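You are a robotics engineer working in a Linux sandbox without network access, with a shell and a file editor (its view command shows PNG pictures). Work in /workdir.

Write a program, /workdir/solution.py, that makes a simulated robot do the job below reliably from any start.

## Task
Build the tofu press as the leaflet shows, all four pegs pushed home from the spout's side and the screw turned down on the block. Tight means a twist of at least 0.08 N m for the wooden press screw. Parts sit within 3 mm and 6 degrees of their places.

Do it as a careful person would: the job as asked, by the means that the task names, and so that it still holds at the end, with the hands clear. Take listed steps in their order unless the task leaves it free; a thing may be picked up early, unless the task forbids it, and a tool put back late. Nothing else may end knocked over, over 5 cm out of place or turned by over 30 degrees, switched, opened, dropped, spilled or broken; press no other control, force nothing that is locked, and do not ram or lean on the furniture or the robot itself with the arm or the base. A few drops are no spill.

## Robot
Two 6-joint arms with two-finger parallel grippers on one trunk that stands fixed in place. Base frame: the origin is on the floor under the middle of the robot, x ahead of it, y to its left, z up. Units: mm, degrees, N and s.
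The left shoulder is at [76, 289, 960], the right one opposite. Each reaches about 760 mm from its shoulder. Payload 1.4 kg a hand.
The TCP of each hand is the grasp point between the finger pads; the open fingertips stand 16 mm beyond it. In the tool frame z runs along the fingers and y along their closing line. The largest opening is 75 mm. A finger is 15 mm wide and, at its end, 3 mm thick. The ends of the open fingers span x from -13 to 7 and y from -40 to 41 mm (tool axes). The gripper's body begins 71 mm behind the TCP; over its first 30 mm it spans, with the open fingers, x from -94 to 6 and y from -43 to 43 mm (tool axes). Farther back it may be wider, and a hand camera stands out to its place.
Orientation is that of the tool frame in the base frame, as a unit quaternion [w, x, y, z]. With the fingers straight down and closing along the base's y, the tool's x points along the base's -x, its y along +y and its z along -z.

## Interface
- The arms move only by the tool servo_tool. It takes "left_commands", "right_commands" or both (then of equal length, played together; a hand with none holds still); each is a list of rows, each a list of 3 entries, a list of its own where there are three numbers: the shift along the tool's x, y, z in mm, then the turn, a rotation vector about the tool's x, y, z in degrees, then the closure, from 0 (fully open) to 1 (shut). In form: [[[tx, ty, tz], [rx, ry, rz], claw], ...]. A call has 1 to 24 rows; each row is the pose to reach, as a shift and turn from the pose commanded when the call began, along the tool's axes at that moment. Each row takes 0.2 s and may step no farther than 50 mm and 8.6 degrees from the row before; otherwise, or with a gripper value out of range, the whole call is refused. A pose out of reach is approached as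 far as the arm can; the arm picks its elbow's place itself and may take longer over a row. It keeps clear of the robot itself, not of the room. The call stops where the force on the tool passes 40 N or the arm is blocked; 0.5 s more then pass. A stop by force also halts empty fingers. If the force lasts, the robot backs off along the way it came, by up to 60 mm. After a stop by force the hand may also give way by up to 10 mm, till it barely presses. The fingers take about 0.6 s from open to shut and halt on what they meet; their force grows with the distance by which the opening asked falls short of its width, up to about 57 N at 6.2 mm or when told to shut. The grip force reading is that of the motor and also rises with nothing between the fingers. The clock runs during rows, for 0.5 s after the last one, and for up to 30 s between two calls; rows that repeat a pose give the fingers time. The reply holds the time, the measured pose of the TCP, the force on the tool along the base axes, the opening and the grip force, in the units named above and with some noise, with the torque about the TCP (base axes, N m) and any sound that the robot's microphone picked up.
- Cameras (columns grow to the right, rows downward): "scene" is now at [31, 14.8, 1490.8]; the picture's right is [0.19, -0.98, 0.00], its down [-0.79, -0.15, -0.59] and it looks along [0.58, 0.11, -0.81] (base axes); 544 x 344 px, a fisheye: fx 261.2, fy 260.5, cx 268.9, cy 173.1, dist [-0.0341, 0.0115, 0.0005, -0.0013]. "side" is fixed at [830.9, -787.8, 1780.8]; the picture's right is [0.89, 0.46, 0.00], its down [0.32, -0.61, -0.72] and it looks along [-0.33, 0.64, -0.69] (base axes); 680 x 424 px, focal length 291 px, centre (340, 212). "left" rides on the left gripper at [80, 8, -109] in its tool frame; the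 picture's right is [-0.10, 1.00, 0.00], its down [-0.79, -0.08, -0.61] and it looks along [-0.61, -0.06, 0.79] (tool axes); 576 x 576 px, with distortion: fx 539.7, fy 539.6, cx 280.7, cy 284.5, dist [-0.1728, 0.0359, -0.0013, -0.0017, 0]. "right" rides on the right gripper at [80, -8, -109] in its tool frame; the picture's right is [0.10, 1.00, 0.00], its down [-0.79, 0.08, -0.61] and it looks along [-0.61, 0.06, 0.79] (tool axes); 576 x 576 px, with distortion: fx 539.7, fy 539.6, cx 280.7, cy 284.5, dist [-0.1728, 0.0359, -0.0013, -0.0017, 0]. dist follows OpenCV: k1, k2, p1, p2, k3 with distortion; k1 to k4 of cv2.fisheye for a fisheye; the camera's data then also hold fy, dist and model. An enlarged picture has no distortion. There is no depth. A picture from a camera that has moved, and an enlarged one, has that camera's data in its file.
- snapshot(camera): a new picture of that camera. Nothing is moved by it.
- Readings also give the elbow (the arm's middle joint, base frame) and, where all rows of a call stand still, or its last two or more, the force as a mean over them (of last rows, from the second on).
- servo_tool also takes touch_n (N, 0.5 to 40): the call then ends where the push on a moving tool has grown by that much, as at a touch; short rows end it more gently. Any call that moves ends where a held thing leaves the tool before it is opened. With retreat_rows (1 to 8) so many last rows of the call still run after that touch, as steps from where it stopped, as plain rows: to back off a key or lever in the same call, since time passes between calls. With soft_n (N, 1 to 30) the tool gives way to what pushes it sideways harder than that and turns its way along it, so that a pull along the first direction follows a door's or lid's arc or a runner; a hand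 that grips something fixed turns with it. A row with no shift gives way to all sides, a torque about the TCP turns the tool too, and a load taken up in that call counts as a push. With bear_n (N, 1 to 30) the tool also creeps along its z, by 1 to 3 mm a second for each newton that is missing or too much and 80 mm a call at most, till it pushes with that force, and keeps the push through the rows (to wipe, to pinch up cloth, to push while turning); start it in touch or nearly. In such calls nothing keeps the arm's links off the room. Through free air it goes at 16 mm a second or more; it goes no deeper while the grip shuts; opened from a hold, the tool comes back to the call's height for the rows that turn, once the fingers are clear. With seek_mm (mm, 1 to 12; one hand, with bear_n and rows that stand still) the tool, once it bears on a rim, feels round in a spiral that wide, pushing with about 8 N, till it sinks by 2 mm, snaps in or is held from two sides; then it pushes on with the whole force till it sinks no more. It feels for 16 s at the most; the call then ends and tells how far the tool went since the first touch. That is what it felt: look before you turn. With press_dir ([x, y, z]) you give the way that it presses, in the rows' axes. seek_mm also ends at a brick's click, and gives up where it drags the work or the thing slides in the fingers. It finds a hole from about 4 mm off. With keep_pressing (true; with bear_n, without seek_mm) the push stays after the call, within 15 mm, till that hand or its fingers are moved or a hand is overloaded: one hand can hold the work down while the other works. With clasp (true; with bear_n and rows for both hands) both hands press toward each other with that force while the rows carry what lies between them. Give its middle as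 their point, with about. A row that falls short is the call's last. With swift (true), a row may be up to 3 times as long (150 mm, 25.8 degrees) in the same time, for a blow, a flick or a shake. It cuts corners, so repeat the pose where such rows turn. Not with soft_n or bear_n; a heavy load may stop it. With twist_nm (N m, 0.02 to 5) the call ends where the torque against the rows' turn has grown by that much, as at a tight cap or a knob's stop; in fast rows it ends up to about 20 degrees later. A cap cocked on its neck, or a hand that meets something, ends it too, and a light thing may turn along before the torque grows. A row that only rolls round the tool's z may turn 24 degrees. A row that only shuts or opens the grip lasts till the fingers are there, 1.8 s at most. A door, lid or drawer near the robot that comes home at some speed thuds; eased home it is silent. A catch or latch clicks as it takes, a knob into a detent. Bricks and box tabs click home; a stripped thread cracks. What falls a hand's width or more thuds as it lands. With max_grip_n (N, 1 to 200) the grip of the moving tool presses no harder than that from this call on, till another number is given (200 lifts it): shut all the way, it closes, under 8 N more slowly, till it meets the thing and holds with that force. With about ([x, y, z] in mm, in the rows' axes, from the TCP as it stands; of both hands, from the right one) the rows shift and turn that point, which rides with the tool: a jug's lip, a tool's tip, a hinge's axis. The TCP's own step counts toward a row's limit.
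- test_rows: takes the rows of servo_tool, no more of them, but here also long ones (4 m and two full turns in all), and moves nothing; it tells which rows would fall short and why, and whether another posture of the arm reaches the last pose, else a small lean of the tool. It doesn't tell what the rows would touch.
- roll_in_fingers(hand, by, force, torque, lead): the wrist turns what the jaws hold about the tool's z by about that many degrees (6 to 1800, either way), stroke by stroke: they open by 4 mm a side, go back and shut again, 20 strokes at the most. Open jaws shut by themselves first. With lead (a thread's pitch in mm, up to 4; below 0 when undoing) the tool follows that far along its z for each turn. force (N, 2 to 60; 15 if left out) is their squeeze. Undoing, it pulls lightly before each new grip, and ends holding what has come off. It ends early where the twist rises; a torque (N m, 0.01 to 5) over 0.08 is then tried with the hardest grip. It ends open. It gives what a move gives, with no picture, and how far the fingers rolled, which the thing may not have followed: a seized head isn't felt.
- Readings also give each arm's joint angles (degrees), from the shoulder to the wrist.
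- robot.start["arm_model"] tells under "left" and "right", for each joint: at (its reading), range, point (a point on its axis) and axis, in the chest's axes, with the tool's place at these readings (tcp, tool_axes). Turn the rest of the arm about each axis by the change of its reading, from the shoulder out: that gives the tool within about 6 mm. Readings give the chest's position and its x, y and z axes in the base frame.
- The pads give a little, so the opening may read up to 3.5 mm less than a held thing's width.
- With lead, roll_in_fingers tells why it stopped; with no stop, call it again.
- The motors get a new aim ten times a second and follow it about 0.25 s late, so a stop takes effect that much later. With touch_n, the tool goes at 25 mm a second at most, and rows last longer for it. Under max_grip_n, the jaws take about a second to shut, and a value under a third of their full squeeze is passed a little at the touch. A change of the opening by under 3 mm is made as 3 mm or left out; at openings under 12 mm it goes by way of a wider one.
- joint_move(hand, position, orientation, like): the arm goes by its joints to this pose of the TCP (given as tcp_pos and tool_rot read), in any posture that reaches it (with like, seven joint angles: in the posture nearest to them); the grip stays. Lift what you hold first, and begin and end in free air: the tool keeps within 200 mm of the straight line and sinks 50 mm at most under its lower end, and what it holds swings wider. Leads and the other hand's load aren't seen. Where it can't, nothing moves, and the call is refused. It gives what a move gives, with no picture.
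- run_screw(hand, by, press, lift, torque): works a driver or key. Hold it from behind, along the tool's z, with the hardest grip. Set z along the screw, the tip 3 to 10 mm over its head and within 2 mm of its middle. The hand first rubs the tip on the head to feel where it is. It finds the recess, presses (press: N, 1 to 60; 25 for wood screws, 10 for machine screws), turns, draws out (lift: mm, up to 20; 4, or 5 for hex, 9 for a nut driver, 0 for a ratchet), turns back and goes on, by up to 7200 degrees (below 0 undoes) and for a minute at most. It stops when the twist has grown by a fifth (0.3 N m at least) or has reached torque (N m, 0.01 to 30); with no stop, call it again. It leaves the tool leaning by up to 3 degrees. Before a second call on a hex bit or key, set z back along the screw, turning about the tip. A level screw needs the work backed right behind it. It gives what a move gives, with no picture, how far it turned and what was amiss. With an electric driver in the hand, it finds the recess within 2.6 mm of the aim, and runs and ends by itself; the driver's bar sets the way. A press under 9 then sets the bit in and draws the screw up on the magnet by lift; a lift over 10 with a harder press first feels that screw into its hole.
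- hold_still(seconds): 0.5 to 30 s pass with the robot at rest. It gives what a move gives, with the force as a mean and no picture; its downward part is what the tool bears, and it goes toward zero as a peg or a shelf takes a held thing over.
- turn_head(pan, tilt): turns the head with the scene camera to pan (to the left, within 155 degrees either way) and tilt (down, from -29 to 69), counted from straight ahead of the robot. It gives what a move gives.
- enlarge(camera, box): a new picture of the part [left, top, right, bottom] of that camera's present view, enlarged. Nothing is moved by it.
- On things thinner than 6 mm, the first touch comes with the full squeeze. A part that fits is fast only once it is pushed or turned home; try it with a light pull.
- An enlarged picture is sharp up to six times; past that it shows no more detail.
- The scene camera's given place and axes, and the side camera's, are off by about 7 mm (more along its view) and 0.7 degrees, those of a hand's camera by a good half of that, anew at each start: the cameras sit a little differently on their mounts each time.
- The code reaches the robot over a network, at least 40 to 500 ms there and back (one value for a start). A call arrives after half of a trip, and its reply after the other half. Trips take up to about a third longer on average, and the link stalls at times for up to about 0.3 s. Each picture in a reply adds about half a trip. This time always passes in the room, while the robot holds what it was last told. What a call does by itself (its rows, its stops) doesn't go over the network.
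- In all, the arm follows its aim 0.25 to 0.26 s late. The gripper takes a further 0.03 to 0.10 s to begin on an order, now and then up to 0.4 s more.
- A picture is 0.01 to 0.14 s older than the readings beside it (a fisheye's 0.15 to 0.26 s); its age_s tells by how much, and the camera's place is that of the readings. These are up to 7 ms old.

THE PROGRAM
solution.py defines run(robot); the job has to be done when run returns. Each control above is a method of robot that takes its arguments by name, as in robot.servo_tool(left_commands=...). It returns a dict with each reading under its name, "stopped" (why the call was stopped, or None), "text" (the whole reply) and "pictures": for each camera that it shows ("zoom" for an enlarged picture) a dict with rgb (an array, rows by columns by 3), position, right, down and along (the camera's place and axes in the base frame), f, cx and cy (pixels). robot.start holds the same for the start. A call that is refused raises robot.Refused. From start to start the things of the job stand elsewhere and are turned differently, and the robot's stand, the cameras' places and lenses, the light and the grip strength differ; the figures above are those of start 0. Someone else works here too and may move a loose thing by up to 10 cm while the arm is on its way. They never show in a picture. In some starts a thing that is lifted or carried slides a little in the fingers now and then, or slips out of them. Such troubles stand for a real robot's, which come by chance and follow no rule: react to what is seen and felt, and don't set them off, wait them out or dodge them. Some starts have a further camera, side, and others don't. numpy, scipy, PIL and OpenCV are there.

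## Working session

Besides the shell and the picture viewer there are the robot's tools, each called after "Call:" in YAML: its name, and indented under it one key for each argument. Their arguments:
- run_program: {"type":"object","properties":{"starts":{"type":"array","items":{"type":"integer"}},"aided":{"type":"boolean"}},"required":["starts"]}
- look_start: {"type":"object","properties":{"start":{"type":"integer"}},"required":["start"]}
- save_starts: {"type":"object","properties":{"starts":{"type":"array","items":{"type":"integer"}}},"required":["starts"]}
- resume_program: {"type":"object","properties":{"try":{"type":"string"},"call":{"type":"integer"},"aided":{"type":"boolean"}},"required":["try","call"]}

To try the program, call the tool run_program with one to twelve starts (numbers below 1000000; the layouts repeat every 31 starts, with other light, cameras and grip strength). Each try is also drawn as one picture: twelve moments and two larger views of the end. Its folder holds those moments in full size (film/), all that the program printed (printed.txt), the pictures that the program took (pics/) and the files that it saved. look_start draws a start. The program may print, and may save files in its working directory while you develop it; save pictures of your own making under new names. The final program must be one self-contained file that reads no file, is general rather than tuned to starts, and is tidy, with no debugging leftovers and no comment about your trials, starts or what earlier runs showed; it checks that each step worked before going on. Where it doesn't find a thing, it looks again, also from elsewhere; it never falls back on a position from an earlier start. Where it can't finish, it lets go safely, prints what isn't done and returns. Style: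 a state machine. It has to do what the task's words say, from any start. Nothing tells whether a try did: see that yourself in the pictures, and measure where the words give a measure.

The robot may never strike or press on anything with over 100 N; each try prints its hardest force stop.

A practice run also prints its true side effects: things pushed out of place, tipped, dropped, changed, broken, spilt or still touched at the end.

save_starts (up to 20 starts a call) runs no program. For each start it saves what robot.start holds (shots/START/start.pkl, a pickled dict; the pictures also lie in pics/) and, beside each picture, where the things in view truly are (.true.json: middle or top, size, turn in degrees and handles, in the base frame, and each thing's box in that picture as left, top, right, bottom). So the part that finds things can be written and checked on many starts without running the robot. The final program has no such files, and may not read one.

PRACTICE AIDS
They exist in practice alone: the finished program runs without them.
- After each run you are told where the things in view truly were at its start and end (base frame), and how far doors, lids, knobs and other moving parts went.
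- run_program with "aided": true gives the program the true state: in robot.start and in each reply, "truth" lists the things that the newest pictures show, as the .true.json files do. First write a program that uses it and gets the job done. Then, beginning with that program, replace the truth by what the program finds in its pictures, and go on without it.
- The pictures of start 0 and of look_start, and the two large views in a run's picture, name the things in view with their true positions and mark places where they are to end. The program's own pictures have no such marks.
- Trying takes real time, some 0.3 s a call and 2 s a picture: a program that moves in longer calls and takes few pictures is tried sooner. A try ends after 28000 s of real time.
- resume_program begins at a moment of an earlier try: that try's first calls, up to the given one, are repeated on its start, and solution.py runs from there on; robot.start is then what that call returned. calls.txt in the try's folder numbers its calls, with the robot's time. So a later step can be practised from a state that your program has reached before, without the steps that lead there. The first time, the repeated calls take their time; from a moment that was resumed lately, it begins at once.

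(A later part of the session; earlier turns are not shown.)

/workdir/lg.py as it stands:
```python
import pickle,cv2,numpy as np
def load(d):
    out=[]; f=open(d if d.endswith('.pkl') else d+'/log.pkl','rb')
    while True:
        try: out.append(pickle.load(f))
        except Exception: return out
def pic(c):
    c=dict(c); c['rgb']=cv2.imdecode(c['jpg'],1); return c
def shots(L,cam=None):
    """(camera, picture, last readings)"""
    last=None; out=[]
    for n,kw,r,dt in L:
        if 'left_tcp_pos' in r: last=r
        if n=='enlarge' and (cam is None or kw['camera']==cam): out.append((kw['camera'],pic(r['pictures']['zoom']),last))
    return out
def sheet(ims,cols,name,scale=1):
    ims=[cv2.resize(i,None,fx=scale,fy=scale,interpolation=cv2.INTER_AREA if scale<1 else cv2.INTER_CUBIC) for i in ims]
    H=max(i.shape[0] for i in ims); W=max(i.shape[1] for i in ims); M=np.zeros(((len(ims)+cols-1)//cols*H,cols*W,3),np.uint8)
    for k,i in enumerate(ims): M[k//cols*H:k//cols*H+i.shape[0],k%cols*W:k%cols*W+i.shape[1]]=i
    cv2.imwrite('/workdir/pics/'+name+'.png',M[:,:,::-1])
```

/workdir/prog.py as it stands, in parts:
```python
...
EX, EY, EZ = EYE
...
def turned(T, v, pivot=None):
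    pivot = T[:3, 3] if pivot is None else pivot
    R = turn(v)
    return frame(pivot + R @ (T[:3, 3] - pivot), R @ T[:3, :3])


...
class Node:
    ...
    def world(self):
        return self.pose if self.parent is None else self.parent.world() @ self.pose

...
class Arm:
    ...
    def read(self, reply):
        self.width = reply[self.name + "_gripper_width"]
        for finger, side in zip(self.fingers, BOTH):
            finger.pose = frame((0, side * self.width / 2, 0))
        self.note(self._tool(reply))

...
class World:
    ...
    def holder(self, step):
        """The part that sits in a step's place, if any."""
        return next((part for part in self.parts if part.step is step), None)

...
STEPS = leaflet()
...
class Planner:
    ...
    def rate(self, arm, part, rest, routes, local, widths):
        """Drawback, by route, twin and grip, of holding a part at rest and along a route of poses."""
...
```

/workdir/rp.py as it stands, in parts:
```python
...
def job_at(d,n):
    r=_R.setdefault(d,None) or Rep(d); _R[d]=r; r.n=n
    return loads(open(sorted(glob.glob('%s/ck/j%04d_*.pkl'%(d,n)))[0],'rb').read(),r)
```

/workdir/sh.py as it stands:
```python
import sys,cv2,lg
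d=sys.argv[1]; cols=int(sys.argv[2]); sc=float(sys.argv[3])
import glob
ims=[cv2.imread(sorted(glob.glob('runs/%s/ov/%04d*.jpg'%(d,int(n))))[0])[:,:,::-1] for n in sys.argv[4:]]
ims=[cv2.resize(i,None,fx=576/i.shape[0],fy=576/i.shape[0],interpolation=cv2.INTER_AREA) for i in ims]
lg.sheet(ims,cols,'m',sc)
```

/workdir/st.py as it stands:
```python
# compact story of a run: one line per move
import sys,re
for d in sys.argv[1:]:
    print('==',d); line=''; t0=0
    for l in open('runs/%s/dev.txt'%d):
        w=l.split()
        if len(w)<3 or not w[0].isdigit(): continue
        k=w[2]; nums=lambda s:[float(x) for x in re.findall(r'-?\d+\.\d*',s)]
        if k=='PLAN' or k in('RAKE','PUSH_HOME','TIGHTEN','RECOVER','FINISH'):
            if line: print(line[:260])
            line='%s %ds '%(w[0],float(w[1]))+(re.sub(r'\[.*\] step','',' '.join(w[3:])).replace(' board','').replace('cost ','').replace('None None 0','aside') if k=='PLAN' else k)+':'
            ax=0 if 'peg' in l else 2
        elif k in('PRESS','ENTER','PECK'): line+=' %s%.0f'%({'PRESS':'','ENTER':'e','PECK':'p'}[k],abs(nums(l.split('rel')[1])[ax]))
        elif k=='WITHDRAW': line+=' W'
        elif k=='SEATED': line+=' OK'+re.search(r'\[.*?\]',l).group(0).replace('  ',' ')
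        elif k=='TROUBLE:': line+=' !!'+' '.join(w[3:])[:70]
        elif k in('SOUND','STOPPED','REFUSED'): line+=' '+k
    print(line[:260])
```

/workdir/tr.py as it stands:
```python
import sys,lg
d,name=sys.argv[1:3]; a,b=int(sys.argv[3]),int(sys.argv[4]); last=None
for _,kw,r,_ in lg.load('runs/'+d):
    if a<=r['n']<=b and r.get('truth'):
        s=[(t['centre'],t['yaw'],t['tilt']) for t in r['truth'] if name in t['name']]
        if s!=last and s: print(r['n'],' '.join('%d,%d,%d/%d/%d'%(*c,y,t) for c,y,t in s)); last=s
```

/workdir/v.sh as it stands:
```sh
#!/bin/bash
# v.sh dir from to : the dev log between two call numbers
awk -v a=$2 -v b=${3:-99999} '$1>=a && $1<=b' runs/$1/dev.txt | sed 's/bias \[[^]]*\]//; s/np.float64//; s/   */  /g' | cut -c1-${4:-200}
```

```bash
cd /workdir; cat > wi2.py <<'E'
import sys,lg,re,numpy as np
for d in sys.argv[1:]:
    L=open('runs/%s/dev.txt'%d).read().split('\n')
    a=[int(l.split()[0]) for l in L if 'SEATED screw' in l][0]
    tot=0;last=None;zs=[]
    for nm,kw,r,_ in lg.load('runs/'+d):
        if r['n']<a-2: continue
        s=[t for t in r.get('truth',[]) if 'screw' in t['name']]; b=[t for t in r.get('truth',[]) if 'base' in t['name']]
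        if b: by=b[0]['yaw']
        if not s: continue
        y=s[0]['yaw']
        if last is not None: tot+=(last-y+30)%360-30
        else: y0=y
        last=y
        if not zs or zs[-1][0]!=s[0]['centre'][2]: zs.append((s[0]['centre'][2],tot))
    print(d,'y0',y0,'base',by,'total',tot,' '.join('%d@%d'%z for z in zs))
E
python wi2.py 016_start{3,32,35,43,37,41}; ./v.sh 016_start35 744 770 150 | grep -v look; grep -h STATE runs/016_start{3,32,35,43}/dev.txt | grep "tight True"
```

```text
016_start3 y0 46.0 base -99.0 total 2166.0 906@0 905@140 906@158 905@161 904@256 903@500 902@732 901@824 902@885 901@957 900@1094 899@1187 900@1247 899@1319 900@1343 898@1344 899@1355 898@1358 899@1521 897@1521 898@1543 897@1549 898@1599 897@1602 898@1602 897@1602 898@1602 896@1711 897@1935 896@2003 895@2004 894@2063 895@2110 894@2140 895@2161 894@2160 895@2163 894@2166
016_start32 y0 54.0 base -86.0 total 2162.0 906@0 905@106 906@167 905@227 906@238 905@238 904@268 905@340 904@431 903@519 904@599 903@599 902@617 901@804 900@983 901@1022 900@1026 899@1161 900@1319 899@1321 898@1348 899@1478 898@1478 897@1529 898@1532 897@1539 898@1542 897@1545 898@1660 897@1747 896@1811 897@1847 896@1847 895@1897 896@2002 895@2051 894@2063 895@2066 894@2068 895@2163 894@2162
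016_start35 y0 47.0 base -93.0 total 2160.0 906@0 905@173 904@274 903@536 902@715 901@894 900@1075 899@1174 900@1216 899@1271 898@1344 899@1355 898@1359 897@1660 896@1698 897@1706 896@1709 895@1879 896@1926 895@2054 894@2138
016_start43 y0 130.0 base -91.0 total 2160.0 906@0 905@166 904@358 903@482 904@572 903@649 902@715 901@846 900@1080 899@1204 898@1436 897@1574 896@1799 895@1935 894@2140
016_start37 y0 56.0 base -84.0 total 1307.0 906@0 905@84 906@87 905@90 904@299 903@582 902@621 903@624 902@627 901@803 902@948 901@948 900@976 901@993 900@996 901@1120 900@1120 899@1156 900@1307 899@1307
016_start41 y0 54.0 base -86.0 total 882.0 906@0 905@75 904@253 905@253 904@256 905@259 904@262 905@420 904@420 903@450 904@457 903@460 904@574 903@611 902@614 903@614 902@620 903@623 902@626 903@632 902@635 903@644 902@647 903@700 902@703 903@781 902@781 901@806
 744 1274.7  move r 7 err [ 2.6 -1.  0.5] [ 0.1 -0.4 -0. ]  F [ 1.  -0.4 -0.2] Tz 0.0 w 36.6
 745 1275.8  move r 1 err [ 0.5 -0.7 -1.2] [-0.1  0.1  0.1]  F [-0.7 -1.5 -1.1] Tz 0.0 w 36.6
 746 1277.0  jaws (0,) -> 17.2 hand [-0.6  0.5 -0. ][-0.  0.  0.]
 747 1278.1  move r 1 err [-1.5  0.5  0.3] [ 0.  -0.2  0.4] push [-0.  -0.  -0.5]  F [ 2.5  0.7 -0.3] Tz 0.07 w 17.2
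 748 1279.2  move r 1 err [-2.1  0.7  0.3] [-0.1 -0.  0.2] push [-0.  -0.  -0.5]  F [ 1.4 -0.2 -0.1] Tz 0.06 w 17.2
 749 1280.4  move r 1 err [-1.7  0.7  0.3] [-0.1  0.  0.5] push [-0.  -0.  -0.5]  F [1.6 0.1 0.6] Tz 0.12 w 17.2
 750 1281.5  move r 1 err [-1.5  0.6  0.3] [-0.1  0.  0.4] push [-0.  -0.  -0.5]  F [1.6 0.6 0.7] Tz 0.12 w 17.2
 751 1282.6  move r 1 err [-1.9  0.6  0.7] [-0.2 -0.  0.4] push [-0.  -0.  -0.5]  F [2.1 0.9 0.4] Tz 0.14 w 17.2
 752 1283.7  move r 1 err [-2.  0.4  0.9] [-0.  -0.2  0.5] push [-0.  -0.  -0.5]  F [3.7 1.9 0.7] Tz 0.14 w 17.2
 753 1284.9  move r 1 err [-1.7  0.8  0.1] [-0.2 -0.  0.9] push [-0.  -0.  -0.5]  F [-1.8 -3.2  2.1] Tz 0.2 w 17.2
 754 1286.0  move r 1 err [-2.4  0.5  0.7] [-0.1 -0.1  0.6] push [-0.  -0.  -0.5]  F [ 1.8  2.4 -0.2] Tz 0.15 w 17.2
 755 1287.1  move r 1 err [-1.8  1.  0.1] [-0.1  0.  0.6] push [-0.  -0.  -0.5]  F [-2.4 -3.9 -0.5] Tz 0.22 w 17.2
 756 1288.2  move r 1 err [-2.  0.9 -0.1] [-0.5 -0.1  2.4] push [-0.  -0.  -0.5]  F [ 0.7 -2.4  4.1] Tz 0.57 w 17.2
 758 1290.5  jaws ((37.0),) -> 37.2 hand [-0.1  0.  -0.1][0. 0. 0.]
 759 1292.6  move r 6 err [-1.9 -0.1  0.4] [-0.  0.  0.1]  F [-2.  -1.1 -2.1] Tz -0.01 w 37.2
 760 1292.6 STATE pegs [-0.3  0.3  0.1  0.3] room 0.7 snug True tight True
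 760 1292.6 STROKE right w17 sweep 90 [  1.3  0.7 117.5] [ -0.6  0.8 139.8]
 760 1292.6 INSPECT
 762 1300.4  move r 27 err [-0.8  3.1 -0.4] [-0.1  0.2  0.1]  F [-1.4  0.9 -0.8]  w 37.2
 764 1300.4 STATE pegs [-0.2  0.3  0.  0.9] room 0.9 snug True tight True
 764 1300.4 CHOOSE
 764 1300.4 FINISH
 930 1658.4 STATE pegs [-0.1  0.2  1.3  0.7] room 0.4 snug True tight True
 934 1666.4 STATE pegs [-0.1  1.   1.3  0.8] room 0.8 snug True tight True
 949 1692.0 STATE pegs [-0.1  1.1  1.3  0.8] room 0.6 snug True tight True
 964 1714.0 STATE pegs [-0.3  1.3  1.3  0.8] room 0.4 snug True tight True
1153 1810.5 STATE pegs [ 0.7  0.4  1.4 -0.6] room 0.1 snug True tight True
 760 1292.6 STATE pegs [-0.3  0.3  0.1  0.3] room 0.7 snug True tight True
 764 1300.4 STATE pegs [-0.2  0.3  0.   0.9] room 0.9 snug True tight True
 841 1501.3 STATE pegs [ 0.5  0.3  0.4 -0. ] room 1.4 snug False tight True
 845 1509.0 STATE pegs [0.6 0.3 0.4 1.1] room 1.3 snug False tight True
```

```bash
cd /workdir; cat rp.py; cat dev.sh; cat ed.py; cat q4.py | head -30; ls runs/016_start3/ck | grep -E "tighten|wind" | head -3
```

```text
# replay helper: rp.load(dir, n) -> world, arm, args, kwargs, with a robot that hands out the logged pictures
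import devprog, pickle, glob
from devprog import *
import lg
class Rep:
    class Refused(Exception): pass
    def __init__(s,d):
        s.L={e[2]['n']:e for e in lg.load(d)}; s.n=0
        st=min(s.L); s.start=dict(s.L[st][2])
    def enlarge(s,**k):
        s.n+=1; return dict(pictures=dict(zoom=lg.pic(s.L[s.n][2]['pictures']['zoom'])))
_R={}
def look_at(d,n):
    r=_R.setdefault(d,None) or Rep(d); _R[d]=r; r.n=n-1
    return loads(open('%s/ck/l%04d.pkl'%(d,n),'rb').read(),r)
def job_at(d,n):
    r=_R.setdefault(d,None) or Rep(d); _R[d]=r; r.n=n
    return loads(open(sorted(glob.glob('%s/ck/j%04d_*.pkl'%(d,n)))[0],'rb').read(),r)
#!/bin/bash
# dev.sh 'extra python' : builds the instrumented solution.py
cd /workdir; ./build.sh; cat prog.py src/x_dev.py > devprog.py; (cat devprog.py; echo "$1") > solution.py; python -c "import ast;ast.parse(open('solution.py').read())"
def sub(f,a,b,n=1):
    import glob
    f=glob.glob('/workdir/src/%s*'%f)[0]
    s=open(f).read(); assert s.count(a)>=1,(f,a); assert n==0 or s.count(a)==1,('ambiguous',f,a); open(f,'w').write(s.replace(a,b))
import rp, numpy as np, lg, sys, glob, pickle, time
from rp import *
from collections import defaultdict
R=defaultdict(list)
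for d in ('runs/015_start1','runs/015_start13','runs/015_start8','runs/015_start3'):
  for f in sorted(glob.glob(d+'/ck/l*.pkl')):
    n=int(f[-8:-4])
    w,arm,a,k=look_at(d,n)
    if arm is None or not k.get('watch') or n not in w.robot.L: continue
    p=k['watch'][0]
    if p.name not in sys.argv[1:]: continue
    p.shape=KIND[p.name].shape
    for q in w.parts: q.kind=KIND[q.name]; q.shape=q.kind.shape
    before=inverse(arm.pose)@p.world(); fits=[]
    old=w._fitted
    def ff(*x,**y): r=old(*x,**y); fits.append(r); return r
    w._fitted=ff; v=w.look(arm,*a,**k)
    after=inverse(arm.pose)@p.world(); e=carry(after,p.kind.centre)-carry(before,p.kind.centre)
    sc=[f.score[p] for f in fits if f.count.get(p,0)>=10]
    if sc: R[p.name,'held' if p.carried else 'seated' if p.step else 'loose'].append((sc[-1],*e))
    if p.name=='screw' and d[-1]=='8' and n>490: print(n,sc,e)
for k,v in R.items(): v=np.array(v); print(k,len(v),'score %.2f min %.2f'%(v[:,0].mean(),v[:,0].min()),'mean',v[:,1:].mean(0),'sd',v[:,1:].std(0))
j0576_wind.pkl
j0593_tighten.pkl
j0654_wind.pkl
```

```bash
cd /workdir; cat > k1.py <<'E'
import rp,glob,time
from rp import *
for s in (3,32,35,43,37,40):
    d='runs/016_start%d'%s; n=int(sorted(glob.glob(d+'/ck/j*_wind.pkl'))[0].split('/j')[1][:4])
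    job=job_at(d,n); w=job.world; P=job.planner; screw=w.holder(STEPS[-1]); T0=screw.world()
    grips,widths,dr=screw.kind.grips; out=[]
    t=time.time()
    for yaw in range(0,180,30):
        T=turned(T0,yaw*EZ); sweeps=np.arange(0,241,20); best=[]
        for arm in w.arms:
            c=np.maximum.accumulate(P.rate(arm,screw,T,[[turned(T,-a*EZ)] for a in sweeps],screw.kind.turns[:,None]@grips,widths))
            m=c.reshape(len(sweeps),-1).min(1); best.append('%d/%d'%(max(sweeps[m<1.5],default=0),max(sweeps[m<3],default=0)))
        out.append(','.join(best))
    print(s,np.round(T0[:2,3]),' '.join(out),'%.1fs'%(time.time()-t))
E
python k1.py
```

```text
3 [467.  30.] 40/40,80/80 80/80,100/100 100/100,40/40 40/40,80/80 80/80,100/100 100/100,40/40 0.6s
32 [473. -51.] 60/60,80/100 80/80,120/120 60/80,60/60 60/60,80/100 80/100,120/120 60/80,60/60 0.7s
35 [466.  23.] 60/60,80/80 80/100,100/100 120/120,40/40 60/60,80/80 80/100,100/100 120/120,40/40 0.9s
43 [475.  25.] 40/40,60/60 80/80,100/100 100/100,120/120 40/40,60/60 80/80,100/100 100/100,120/120 1.1s
37 [ 497. -143.] 20/40,100/100 40/60,140/140 0/0,80/80 20/40,100/100 40/60,140/140 0/0,80/80 1.0s
40 [471. -56.] 40/40,80/100 80/80,120/120 60/80,60/60 40/60,80/100 80/80,120/120 60/80,60/60 1.3s
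```

```bash
cd /workdir; cat > fin.py <<'E'
# true poses at the end of a run, relative to the base
import sys,lg,numpy as np
PL={'long':[(46,0),(-46,0)],'end':[(0,71),(0,-71)],'upright':[(0,125),(0,-125)],'peg':[(-6,125),(-6,-125)]}
for d in sys.argv[1:]:
    last={}
    for nm,kw,r,_ in lg.load('runs/'+d):
        if r.get('truth') and len(r['truth'])>=len(last): last=r['truth']
        elif r.get('truth') and len(r['truth'])>=15: last=r['truth']
    b=[t for t in last if 'base' in t['name']][0]; a=np.radians(b['yaw']+90); R=np.array([[np.cos(a),np.sin(a)],[-np.sin(a),np.cos(a)]])
    o=np.array(b['centre'][:2])+R.T@[11.5,0]; out=[]
    for t in last:
        if t is b or 'tray' in t['name'] or 'leaf' in t['name']: continue
        p=R@(np.array(t['centre'][:2])-o)
        out.append('%s(%.0f,%.0f,%.0f|%+.0f,%d)'%(t['name'].split()[-1][:3],*p,t['centre'][2],(t['yaw']-b['yaw']+45)%90-45,t['tilt']))
    print(d[4:],' '.join(out))
E
python fin.py 016_start{3,32,35,43,37,40,41,45,36}
```

```text
start3 boa(-47,-1,795|+0,0) boa(46,-1,795|+0,0) boa(-0,71,799|+0,0) boa(-0,-72,799|+0,0) gra(1,-1,777|+0,0) lid(-0,-0,814|+0,0) blo(-0,1,848|+30,0) upr(-1,-126,840|+0,0) upr(0,124,840|+0,0) bea(-0,-1,881|+0,0) peg(-7,-126,785|+0,90) peg(-8,124,786|-1,92) peg(-10,-126,897|-1,94) peg(-8,124,897|+3,94) scr(-0,-1,894|-41,0)
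start32 boa(-47,-1,795|+0,0) boa(45,-1,795|+0,0) boa(-2,70,799|+0,0) boa(-2,-72,799|+0,0) gra(-2,-2,777|+0,0) lid(-3,-1,814|+0,0) blo(-2,0,848|+22,0) upr(-0,-125,840|+0,0) upr(0,125,840|+0,0) bea(-0,1,881|+0,0) peg(-7,-126,785|+0,90) peg(-7,125,785|+1,90) peg(-8,-124,897|-4,94) peg(-9,126,897|-3,94) scr(-0,1,894|-42,0)
start35 boa(-47,0,795|-1,0) boa(46,-1,795|+0,0) boa(-0,71,799|+0,0) boa(-1,-72,799|+0,0) gra(-1,-1,777|+0,0) lid(-1,-1,814|-1,0) blo(-1,-1,848|+16,0) upr(0,-125,840|+0,0) upr(-0,126,840|+0,0) bea(0,2,881|+0,0) peg(-7,126,897|+1,94) peg(-7,-124,896|-1,91) peg(-6,125,785|-1,90) peg(-7,-125,785|-1,90) scr(0,2,894|-40,0)
start43 boa(-47,0,795|+0,0) boa(46,-0,795|+0,0) boa(-1,71,799|+0,0) boa(-0,-72,799|+0,0) gra(-0,-2,777|+0,0) lid(1,-1,814|+0,0) blo(0,0,848|-33,0) upr(1,-125,840|+0,0) upr(0,125,840|+0,0) bea(0,0,881|+0,0) peg(-6,125,785|+0,90) peg(-6,-125,785|+0,90) peg(-7,125,897|-1,94) peg(-7,-125,897|+0,94) scr(0,0,894|+41,0)
start37 boa(-46,-0,795|+0,0) boa(46,-1,795|+0,0) boa(0,71,799|+0,0) boa(-1,-71,799|+0,0) gra(-1,-0,777|+0,0) lid(-1,1,814|+0,0) blo(-1,2,848|+30,0) upr(0,-126,840|+0,0) upr(1,124,840|+0,0) bea(1,1,881|+0,0) peg(-6,-124,785|-1,90) peg(-6,125,785|+0,90) peg(-8,-125,897|-6,94) peg(-5,125,896|-1,91) scr(1,1,899|+3,0)
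start40 boa(-46,1,795|+0,0) boa(47,-0,795|+0,0) boa(0,72,799|+0,0) boa(1,-71,799|-1,0) gra(0,-1,777|+0,0) lid(1,1,814|+0,0) blo(0,-0,848|+29,0) upr(-1,-124,840|+0,0) upr(-1,126,840|+0,0) bea(-2,-0,881|+0,0) peg(-8,-125,896|+0,91) peg(-7,125,896|+1,91) peg(-6,125,785|+0,90) peg(-7,-124,785|+0,90) scr(-2,-0,895|-42,0)
start41 boa(-47,0,795|+0,0) boa(46,-1,795|-1,0) boa(-0,71,799|+0,0) boa(-2,-72,799|-1,0) gra(-2,-2,777|-1,0) lid(-2,-2,814|-1,0) blo(-1,-1,848|-3,0) upr(-1,-124,840|+0,0) upr(0,125,840|+0,0) bea(1,1,881|+0,0) peg(-8,-124,785|+0,90) peg(-6,126,785|-1,90) peg(-9,-123,897|-4,94) peg(-8,127,897|+0,94) scr(1,1,901|-22,0)
start45 boa(-47,-0,795|+0,0) boa(46,1,795|+1,0) boa(-1,72,799|+1,0) boa(1,-71,799|+1,0) gra(0,1,777|+0,0) lid(-1,0,814|+0,0) blo(-1,1,848|-11,0) upr(2,-125,840|+0,0) upr(-1,124,840|+0,0) bea(1,0,881|+0,0) peg(-4,-125,896|+0,91) peg(-7,125,785|+0,90) peg(-6,125,896|+0,91) peg(-5,-124,785|+0,90) scr(1,0,901|+20,0)
start36 boa(-48,-1,795|+0,1) boa(46,-1,795|+0,0) boa(-0,70,799|+0,0) boa(-0,-72,799|+0,0) gra(0,-1,777|+0,0) lid(-2,-1,814|+0,0) blo(-2,-2,848|-32,0) upr(0,-125,840|+0,0) upr(-0,125,840|+0,0) bea(38,59,840|+4,0) peg(0,125,897|+2,95) peg(0,-125,897|-5,95) peg(-6,124,785|+0,90) peg(-6,-125,785|+0,90) scr(-6,41,849|-26,116)
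```

```bash
cd /workdir; cat > ph.py <<'E'
import sys,lg,numpy as np
for d in sys.argv[1:]:
    L=open('runs/%s/dev.txt'%d).read().split('\n'); spans=[]; a=None
    for l in L:
        w=l.split()
        if len(w)>2 and w[2]=='PUSH_HOME': a=int(w[0])
        elif a and len(w)>2 and w[2] in('CHOOSE','RECOVER'): spans.append((a,int(w[0]))); a=None
    st={};b=None;cur={}
    for nm,kw,r,_ in lg.load('runs/'+d):
        T=r.get('truth') or []
        for t in T:
            if 'base' in t['name']: b=t
        if b is None: continue
        an=np.radians(b['yaw']+90); R=np.array([[np.cos(an),np.sin(an)],[-np.sin(an),np.cos(an)]]); o=np.array(b['centre'][:2])+R.T@[11.5,0]
        for t in T:
            p=R@(np.array(t['centre'][:2])-o)
            if 'peg' in t['name'] and abs(p[0])<60 and abs(abs(p[1])-125)<8 and t['centre'][2]>880: cur[p[1]>0]='%.0f|%+.0f,%d'%(p[0],(t['yaw']-b['yaw']+45)%90-45,t['tilt'])
        st[r['n']]=dict(cur)
    out=[]
    for a,e in spans:
        ch=[(st[a].get(k),st[e].get(k)) for k in (False,True) if st[a].get(k)!=st[e].get(k)]
        if ch: out.append('%d: '%a+' '.join('%s>%s'%c for c in ch))
    print(d[4:],';  '.join(out))
E
python ph.py 016_start{3,32,35,43,37,40,41,45}
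```

```text
start3 500: -7|+0,91>-6|-1,91;  536: -8|+0,93>-5|+0,91;  644: -8|-2,94>-5|-1,91;  850: -9|-5,94>-9|-6,94 -8|-2,94>-5|+0,91;  860: -9|-6,94>-6|-1,91
start32 506: -10|-3,94>-6|-1,91;  639: -10|-5,94>-6|-1,91 -6|-3,94>-7|-3,94;  784: -9|-4,94>-7|-1,91 -7|-1,94>-8|-1,94;  873: -10|-5,94>-7|-1,91 -7|-2,94>-8|-1,94;  1013: -9|-4,94>-7|-1,91;  1123: -10|-6,94>-7|-1,91 -8|-3,94>-8|-2,94
start35 
start43 740: -9|+0,94>-6|+0,91;  750: -8|+0,94>-5|+0,91;  789: -8|-1,94>-6|+0,91
start37 710: -10|-5,94>-6|-3,91;  855: -9|-2,94>-5|+0,91;  865: -7|-5,94>-5|-1,91;  1054: -7|+0,94>-5|+0,91
start40 578: -9|-1,94>-6|+0,91 -7|+4,91>-7|+5,93;  702: -8|+0,91>-8|-1,94 -9|+4,94>-6|+0,91;  951: -8|+0,94>-6|+0,91;  1015: -9|+0,94>-7|+0,91
start41 665: -7|+0,93>-6|+0,91;  897: -8|+1,94>-6|-1,91
start45 668: -5|+1,94>-5|+0,91;  750: -10|+2,94>-7|+0,91;  810: -7|+2,94>-5|+1,91;  1079: -10|-1,94>-7|+0,91;  1089: -7|-1,94>-5|+0,91
```

```bash
cd /workdir; python st.py 016_start36 | tail -12; python tr.py 016_start36 beam 0 900 | tail -32 | awk '{printf "%s; ", $0}'
```

```text
394 714s peg left 5.3 w16  10 (1, 1) 12: e44 33 13 OK[-12.9  0.4 -1.5]
418 752s PUSH_HOME:
428 769s beam right 2.6 w42  11 (-1, 1) 0: e48 47 48 37 36 37 28 27 29 18 17 16 3 18 2 OK[15.4 4.3 1.2]
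480 868s peg left 3.0 w16  12 (1, 1) 0: e33 23 2 7 OK[ 4.4 2.8 -0.7]
513 919s peg left 2.4 w16  13 (1, 1) 0: e33 23 2 OK[-2.6 1. -1.8]
536 958s PUSH_HOME:
546 976s screw right 3.6 w57  14 (1, 1) 0: e8 13 OK[6.1 6. 1. ] !!the screw is not where it was expected
607 1092s RECOVER: !!no screw is found
628 1104s RECOVER: !!no screw is found
646 1104s RECOVER: !!no screw is found
664 1104s RECOVER: !!no screw is found
682 1104s RECOVER: !!no screw is found
0 482,-514,758/4/0; 438 480,-512,781/3/0; 440 474,-54,945/90/9; 441 473,-54,944/90/9; 443 475,-54,934/90/9; 446 480,-52,930/90/0; 447 480,-51,929/90/1; 450 481,-52,929/90/1; 451 481,-52,923/90/5; 452 481,-52,923/91/6; 455 481,-50,924/90/5; 456 482,-51,919/90/9; 457 482,-50,918/90/9; 461 482,-49,919/91/9; 462 482,-53,912/91/13; 463 481,-53,911/91/13; 466 481,-53,911/92/14; 467 479,-54,904/92/19; 470 479,-52,911/93/14; 473 522,-32,888/93/15; 474 521,-32,888/93/15; 476 518,-34,883/93/14; 477 520,-31,840/94/0; 
```

```bash
cd /workdir; ./v.sh 016_start36 439 481 170 | grep -v "  move"; python sh.py 016_start36 3 0.9 444 445 448 458 468 480
```

```text
 439  791.4  look right 0.5s right:66 beam:47 hand [-0.4 -0.4  0.6][ 0.1  0.1 -0. ] | beam[-0.9 -0.2 -0.7][ 0.3 -0.7  0.4]
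 439  791.4 FIT
 442  799.0  look right 0.9s left:67 beam:49 hand [-2.8  0.6  0.4][-0.  0.1  0.1] | 
 444  801.8  look right 0.8s left:55 beam:49 hand [-2.1  0.7 -0. ][-0. -0.  0.] | 
 445  801.8  look head 0.2s base:66 beam:70 uprig:73 uprig:69 lid:77 long:77 long:83 end:77 end:89 block:67 peg:74 peg:52  | 
 445  801.8  OBSERVE rel [-4.1  1.4 54.2] [-0.2 -9.8  0. ] tips [-3.9  1.4 51.9]
 445  801.8  ALIGN rel [-4.1  1.4 54.2] [-0.2 -9.8  0. ] tips [-3.9  1.4 51.9]
 446  807.1  ENTER rel [ 1.7  2.2 48.2] [ 1.2 -0.9  0.1] tips [ 1.3  2.1 50.9]
 447  808.4  PRESS rel [ 1.1  4.1 47.2] [ 1.4 -0.6  0.4] tips [ 0.2  3.9 50.3]
 448  808.4  look right 0.4s left:71 beam:53 hand [-1.6 -0.2  1. ][ 0.  -0.2 -0. ] | 
 449  808.4  look head 0.2s base:67 beam:64 uprig:73 uprig:65 lid:74 long:78 long:87 end:83 end:88 block:65 peg:70 peg:57  | 
 449  808.4  OBSERVE rel [-0.5  3.6 47.9] [ 1.2 -0.7  0.5] tips [-1.6  3.5 50.7]
 450  813.1  PRESS rel [ 2.1  2.4 47.7] [ 1.  -0.4  0.3] tips [ 1.3  2.3 50.1]
 451  816.9  PRESS rel [ 1.3  2.2 36.7] [ 0.4  0.6 -0. ] tips [ 1.3  2.2 37.7]
 452  818.2  PRESS rel [ 2.5  1.6 36. ] [ 1.  -1.4  0.3] tips [ 1.7  1.5 38.2]
 453  818.2  look right 0.6s left:73 beam:71 uprig:71 end:68 hand [-2.5 -0.1  0.1][-0.1  0.1  0. ] | beam[-2.5  0.1 -0.5][-0.2 -5.2 -0.3]
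 454  818.2  look head 0.3s base:68 beam:63 uprig:73 uprig:50 lid:73 long:71 long:87 end:80 end:81 block:65 peg:67 peg:55  | 
 454  818.2  OBSERVE rel [-0.2  1.9 38.6] [ 6.  -1.3  0.8] tips [-2.2  1.  52.7]
 455  823.4  PRESS rel [ 1.3  4.1 37.1] [ 1.1  0.1 -0. ] tips [ 1.3  4.  39.6]
 456  827.2  PRESS rel [ 1.4  3.  28.2] [0.4 0.7 0.2] tips [ 0.9  3.  29.2]
 457  828.6  PRESS rel [ 2.9  2.1 27.4] [ 1.  -0.8  0. ] tips [ 2.8  2.  29.7]
 458  828.6  look right 1.1s left:70 base:95 beam!24 uprig!23 long:69 end:47 uprig:55 hand [-2.3 -0.2 -0.4][0.1 0.  0. ] | 
 459  828.6  look head 0.4s base:68 beam:66 uprig:76 uprig!29 lid:74 long:72 long:86 end:80 end:76 block:63 peg:71 peg:56  | beam[-4.4 -0.5 -2.1][ 0.5 -6.5  0.7]
 460  828.6  look head 0.5s base:63 beam:65 uprig:83 uprig!29 lid:73 long:74 long:85 end:86 end:75 block:65 peg:69 peg:62  | 
 460  828.6  OBSERVE rel [ 1.  3.6 31.6] [ 7.6 -0.8 -0.8] tips [ 2.8  2.5 49.6]
 461  835.2  PRESS rel [ 2.3  4.7 28.9] [ 1.2 -0.2  0. ] tips [ 2.3  4.7 31.6]
 462  839.0  PRESS rel [ 2.3  1.1 17.5] [0.5 0.5 0.1] tips [ 2.  1.1 18.8]
 463  840.3  PRESS rel [ 2.2  2.  17. ] [ 1.1 -0.6  0.1] tips [ 2.  1.9 19.4]
 464  840.3  look right 0.3s left:71 base:85 beam:54 uprig:86 uprig!3 long:83 end:87 hand [-1.3  0.6  0.9][-0.3 -0.1 -0. ] | beam[-1.  -0.4  0.7][ 0.4 -2.6  0.8]
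 465  840.3  look head 1.8s base:72 beam:68 uprig:76 uprig!28 lid:77 long:69 long:84 end:80 end:73 block:63 peg:70 peg:61  | beam[-4.1 -0.  -3.4][-0.  -7.6  0.1]
 465  840.3  OBSERVE rel [ 1.2  5.8 22.6] [10.9 -0.4 -0.9] tips [ 3.2  3.5 48.5]
 466  847.1  PRESS rel [ 3.  2.7 15.9] [ 0.9 -0.1  0.1] tips [ 2.7  2.7 18.1]
 467  850.9  PRESS rel [0.1 1.9 2.9] [0.3 0.9 0.2] tips [-0.3  1.9  3.7]
 468  850.9  look right 0.6s left:60 base:87 beam:57 lid:48 long:92 long:93 end:93 end:92 peg!14 hand [-1.2  1.5  1. ][ 0.  -0.  0.1] | beam[-0.8 -0.  -0.4][-0.  0.9  1. 
 469  850.9  look head 1.6s base:79 beam:68 uprig!29 uprig:48 lid:80 long:73 long:78 end:78 end:76 block:61 peg:73 peg:59  | beam[-4.3 -0.2 -5.6][  0.2 -16.3  0.2]
 469  850.9  OBSERVE rel [-1.  6.5 11.2] [15.6  1.7 -1. ] tips [ 1.8  1.5 48.2]
 470  855.9  PRESS rel [ 3.  3.7 17.8] [ 2.3 -1.4  0.3] tips [ 2.3  3.6 22.9]
 471  855.9  look right 0.2s left:70 base:89 beam:53 long:92 long:96 end:93 end:93 hand [-2.  1.4  0.4][ 0.  -0.1 -0. ] | beam[-0.4  0.5 -0.6][ 0.1 -0.5 -1.3]
 472  855.9  look head 1.6s base:71 beam:68 uprig:84 uprig!28 lid:74 long:75 long:77 end:78 end:85 block:64 peg:69 peg:63  | beam[-1.7 -0.1 -3.3][ 0.  -8.9  0.1]
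 472  855.9  OBSERVE rel [ 0.3  6.9 22.2] [11.7 -1.2  1.5] tips [-3.6  3.8 49.5]
 473  862.5  PRESS rel [50.7 25.6  2. ] [ 5.2 -9.9  0.2] tips [49.4 25.  12.5]
 474  862.5  look right 0.3s left:91 base:93 beam:74 uprig:89 lid:74 long:94 end:92 end:80 block:50 hand [-4.2 -0.5 -1.4][-0.4  0.4  0.1] | beam[3.1 0.6 0.5][ 0.4 -4.3 -1
 475  862.5  look head 0.2s base:66 beam:53 uprig:80 lid:77 long:73 long:75 end:82 end:93 block:65 peg:67  | beam[ 0.  -0.  -0.6][-0.1 -1.2  0.1]
 475  862.5  OBSERVE rel [44.9 21.5  0.3] [10.2 -9.5  2.3] tips [37.5 19.  22. ]
 477  865.9  jaws ((62.0),) -> 61.6 hand [3.2 1.2 5.4][ 0.4 -0.7 -0.1]
 479  868.1  look right 1.5s left:49 base:63 beam!32 grate!7 lid:95 long!10 long:94 end:43 block:67 hand [-3.1  0.5  0.1][-0.1  0.1  0.1] | 
 480  868.1  look head 0.8s base:67 beam:57 uprig:81 lid:73 long:74 end:74 end:92 block:64 peg:62  | beam[ 1.2 -1.9  1.1][-2.  -0.9  3.5]
 480  868.1 SEATED beam [15.4  4.3  1.2] [ 1.  -3.7  4.2]
 480  868.1 CHOOSE
 480  868.1 PLAN peg left cost 3.0 w16 [328.1 280.4 767.1] [ 0.3 -0.  -0.9] step 12 (1, 1) 0
 480  868.1 FETCH
```

View /workdir/pics/m.png

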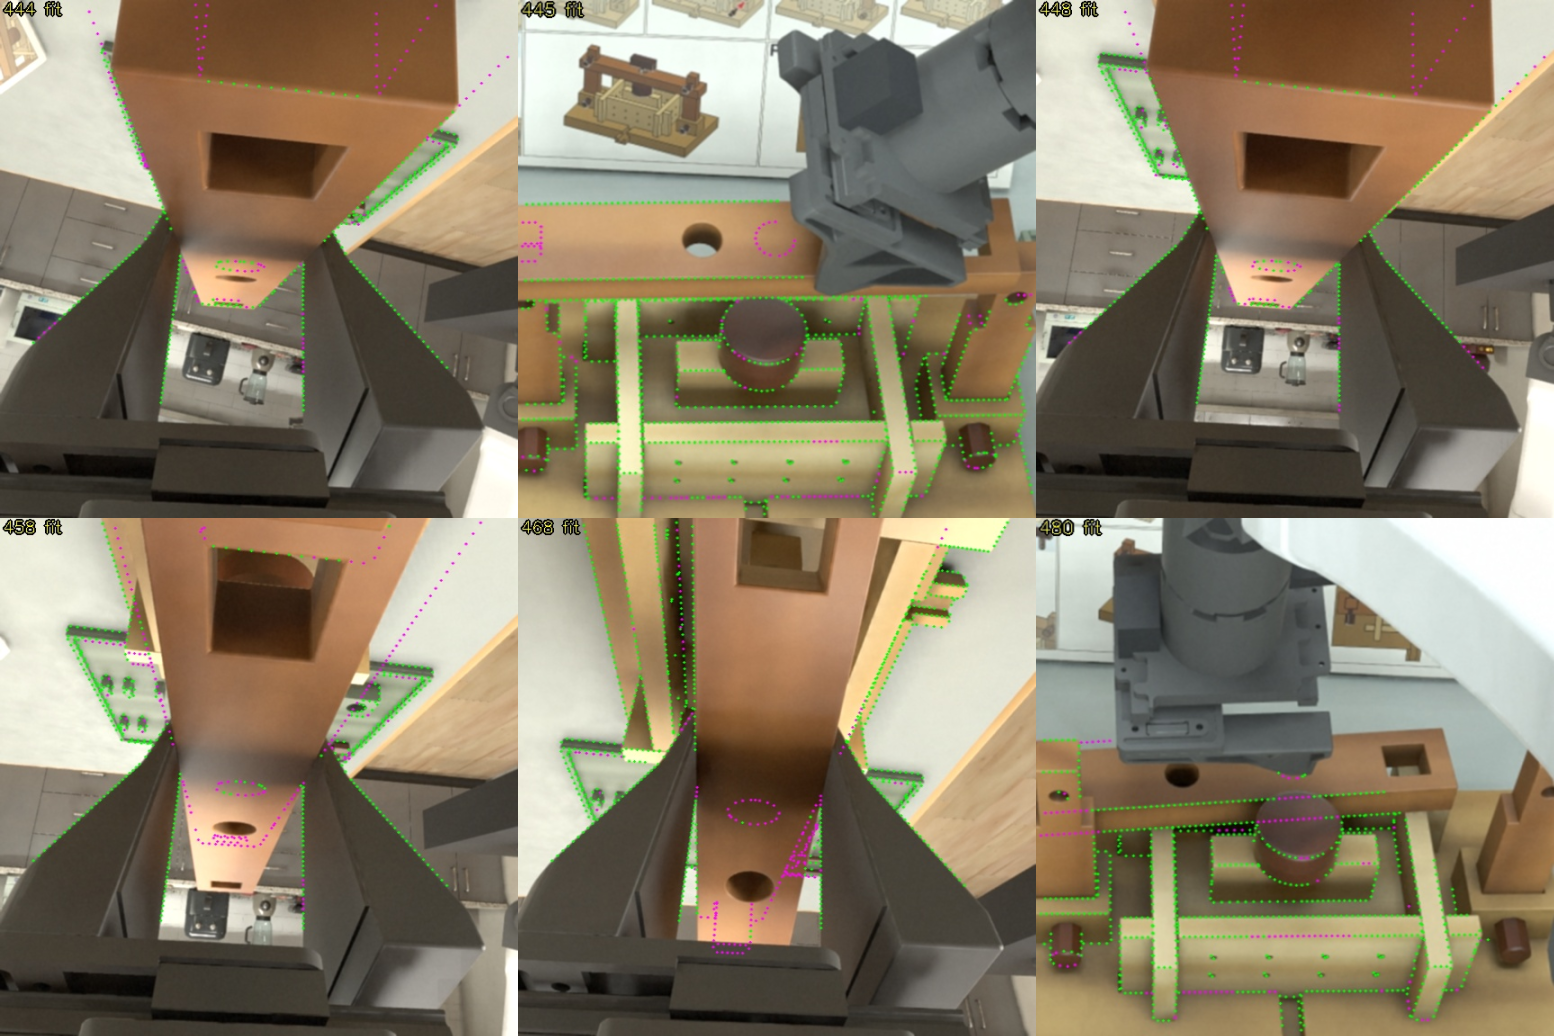

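```bash
cd /workdir; ./v.sh 016_start36 428 439 170 | grep -v "  move"; grep -n "beam" runs/016_start36/dev.txt | head -12 | cut -c1-200; ls runs/016_start36/ov | head -30 | tr '\n' ' '; python - <<'E'
import rp,glob
from rp import *
for n in (7,30,428):
    fs=sorted(glob.glob('runs/016_start36/ck/j*.pkl')); f=[x for x in fs if int(x.split('/j')[1][:4])>=n][0]; k=int(f.split('/j')[1][:4])
    j=job_at('runs/016_start36',k); print(k,[(p.name,np.round(p.middle)) for p in j.world.parts if p.name in('beam','base','right tray')])
E
```

```text
 428  769.7  look left 0.2s left:74 base:80 uprig:89 long:64 long:81 end:68 peg:72 hand [ 0.1 -0.3  0.6][ 0.1 -0.  -0.2] | 
 428  769.7 CHOOSE
 428  769.7 PLAN beam right cost 2.6 w42 [ 389.8 -527.2  765.9] [ 0.6  0.  -0.8] step 11 (-1, 1) 0
 428  769.7 FETCH
 432  781.5  look right 0.4s right:55 beam:62 screw!25 hand [-1.3 -4.2  0.7][-0.3  0.1 -0.3] | beam[ 1.  -2.8  0. ][-0.  -0.  -0.3]
 434  783.8  look right 0.5s right:54 beam:61 screw!15 hand [-0.6 -0.8  0.2][ 0.  0.2 -0.1] | 
 437  789.4  jaws (0,) -> 41.6 hand [0.2 0.  0.1][-0.1 -0.  -0. ]
 439  791.4  look right 0.5s right:66 beam:47 hand [-0.4 -0.4  0.6][ 0.1  0.1 -0. ] | beam[-0.9 -0.2 -0.7][ 0.3 -0.7  0.4]
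 439  791.4 FIT
9:  12   39.6   look left 0.3s F:82 F:91 left:78 right:74 base:84 beam:64 lid:86 long:78 long:69 end:66 screw:66 block:77 hand [-1.7  0.1 -0.7][ 0.1  0.  -0.1] | 
18:  22   63.5   look right 0.3s F:58 F:92 right:84 base:88 beam:56 grate:90 uprig:93 uprig:88 lid:87 hand [-0.8  0.3 -2.4][-0.3  0.4  0.2] | 
32:  32   85.2   look right 0.2s right:67 beam!28 screw:83 hand [-1.9 -0.2 -0.5][-0.1  0.1  0.1] | 
37:  38   93.6   look right 0.4s right:64 beam!34 screw:63 hand [-1.8  0.6 -0.7][-0.   0.1 -0.1] | screw[1.1 2.2 0.6][0.3 0.2 0. ]
232: 185  338.5   look right 0.1s right:59 beam:98 grate:81 lid:86 hand [-0.2  1.3 -0.8][-0.   0.1  0.3] | 
234: 187  340.9   look right 0.1s right:55 beam:98 grate:79 lid:89 hand [ 0.1 -0.5 -0.1][0.1 0.  0. ] | 
269: 212  388.3   look right 0.2s right!10 beam:59 uprig:92 uprig:94 lid:83 hand [-1.4  0.3  0.1][ 0.3  0.1 -0.1] | beam[ 0.3  0.  -0.6][ 1.2 -0.2  0.2]
271: 214  390.0   look right 0.3s right!11 beam:72 uprig:93 uprig:92 lid:86 hand [0.3 0.2 0.6][ 0.  -0.1  0.2] | 
275: 218  396.2   look right 0.3s right!8 beam:71 uprig:92 uprig:91 lid:86 screw:86 hand [ 0.4 -0.6 -0.2][ 0.1 -0.1 -0. ] | 
318: 250  458.6   look left 0.2s base:62 beam:83 uprig:88 lid:69 long:92 long:73 end:70 end:94 block:67 hand [-0.8 -0.7 -0.6][ 0.1  0.1 -0.3] | 
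320: 252  460.8   look left 0.2s base:64 beam:82 uprig:87 lid:65 long:90 long:75 end:72 end:96 block:70 hand [ 0.9  0.6 -0.5][ 0.1  0.1 -0. ] | 
331: 259  468.8   look left 0.2s base:69 beam:85 uprig:85 lid:67 long:89 long:78 end:77 end:96 block:70 hand [1.6 0.8 1.5][-0.1 -0.   0.2] | 
0008_s.jpg 0010.jpg 0012.jpg 0014.jpg 0018.jpg 0020.jpg 0022.jpg 0024.jpg 0026.jpg 0030.jpg 0032.jpg 0038.jpg 0042.jpg 0044.jpg 0051.jpg 0054.jpg 0056.jpg 0061.jpg 0063.jpg 0065.jpg 0066.jpg 0073.jpg 0074.jpg 0078.jpg 0081.jpg 0083.jpg 0088.jpg 0090.jpg 0092.jpg 0093.jpg 8 [('right tray', array([ 455., -433.,  743.])), ('base', array([527., -98., 771.])), ('beam', array([ 421., -526.,  757.]))]
30 [('right tray', array([ 455., -432.,  743.])), ('base', array([528., -98., 770.])), ('beam', array([ 423., -525.,  756.]))]
428 [('right tray', array([ 455., -433.,  744.])), ('base', array([454., -99., 771.])), ('beam', array([ 422., -526.,  756.]))]
```

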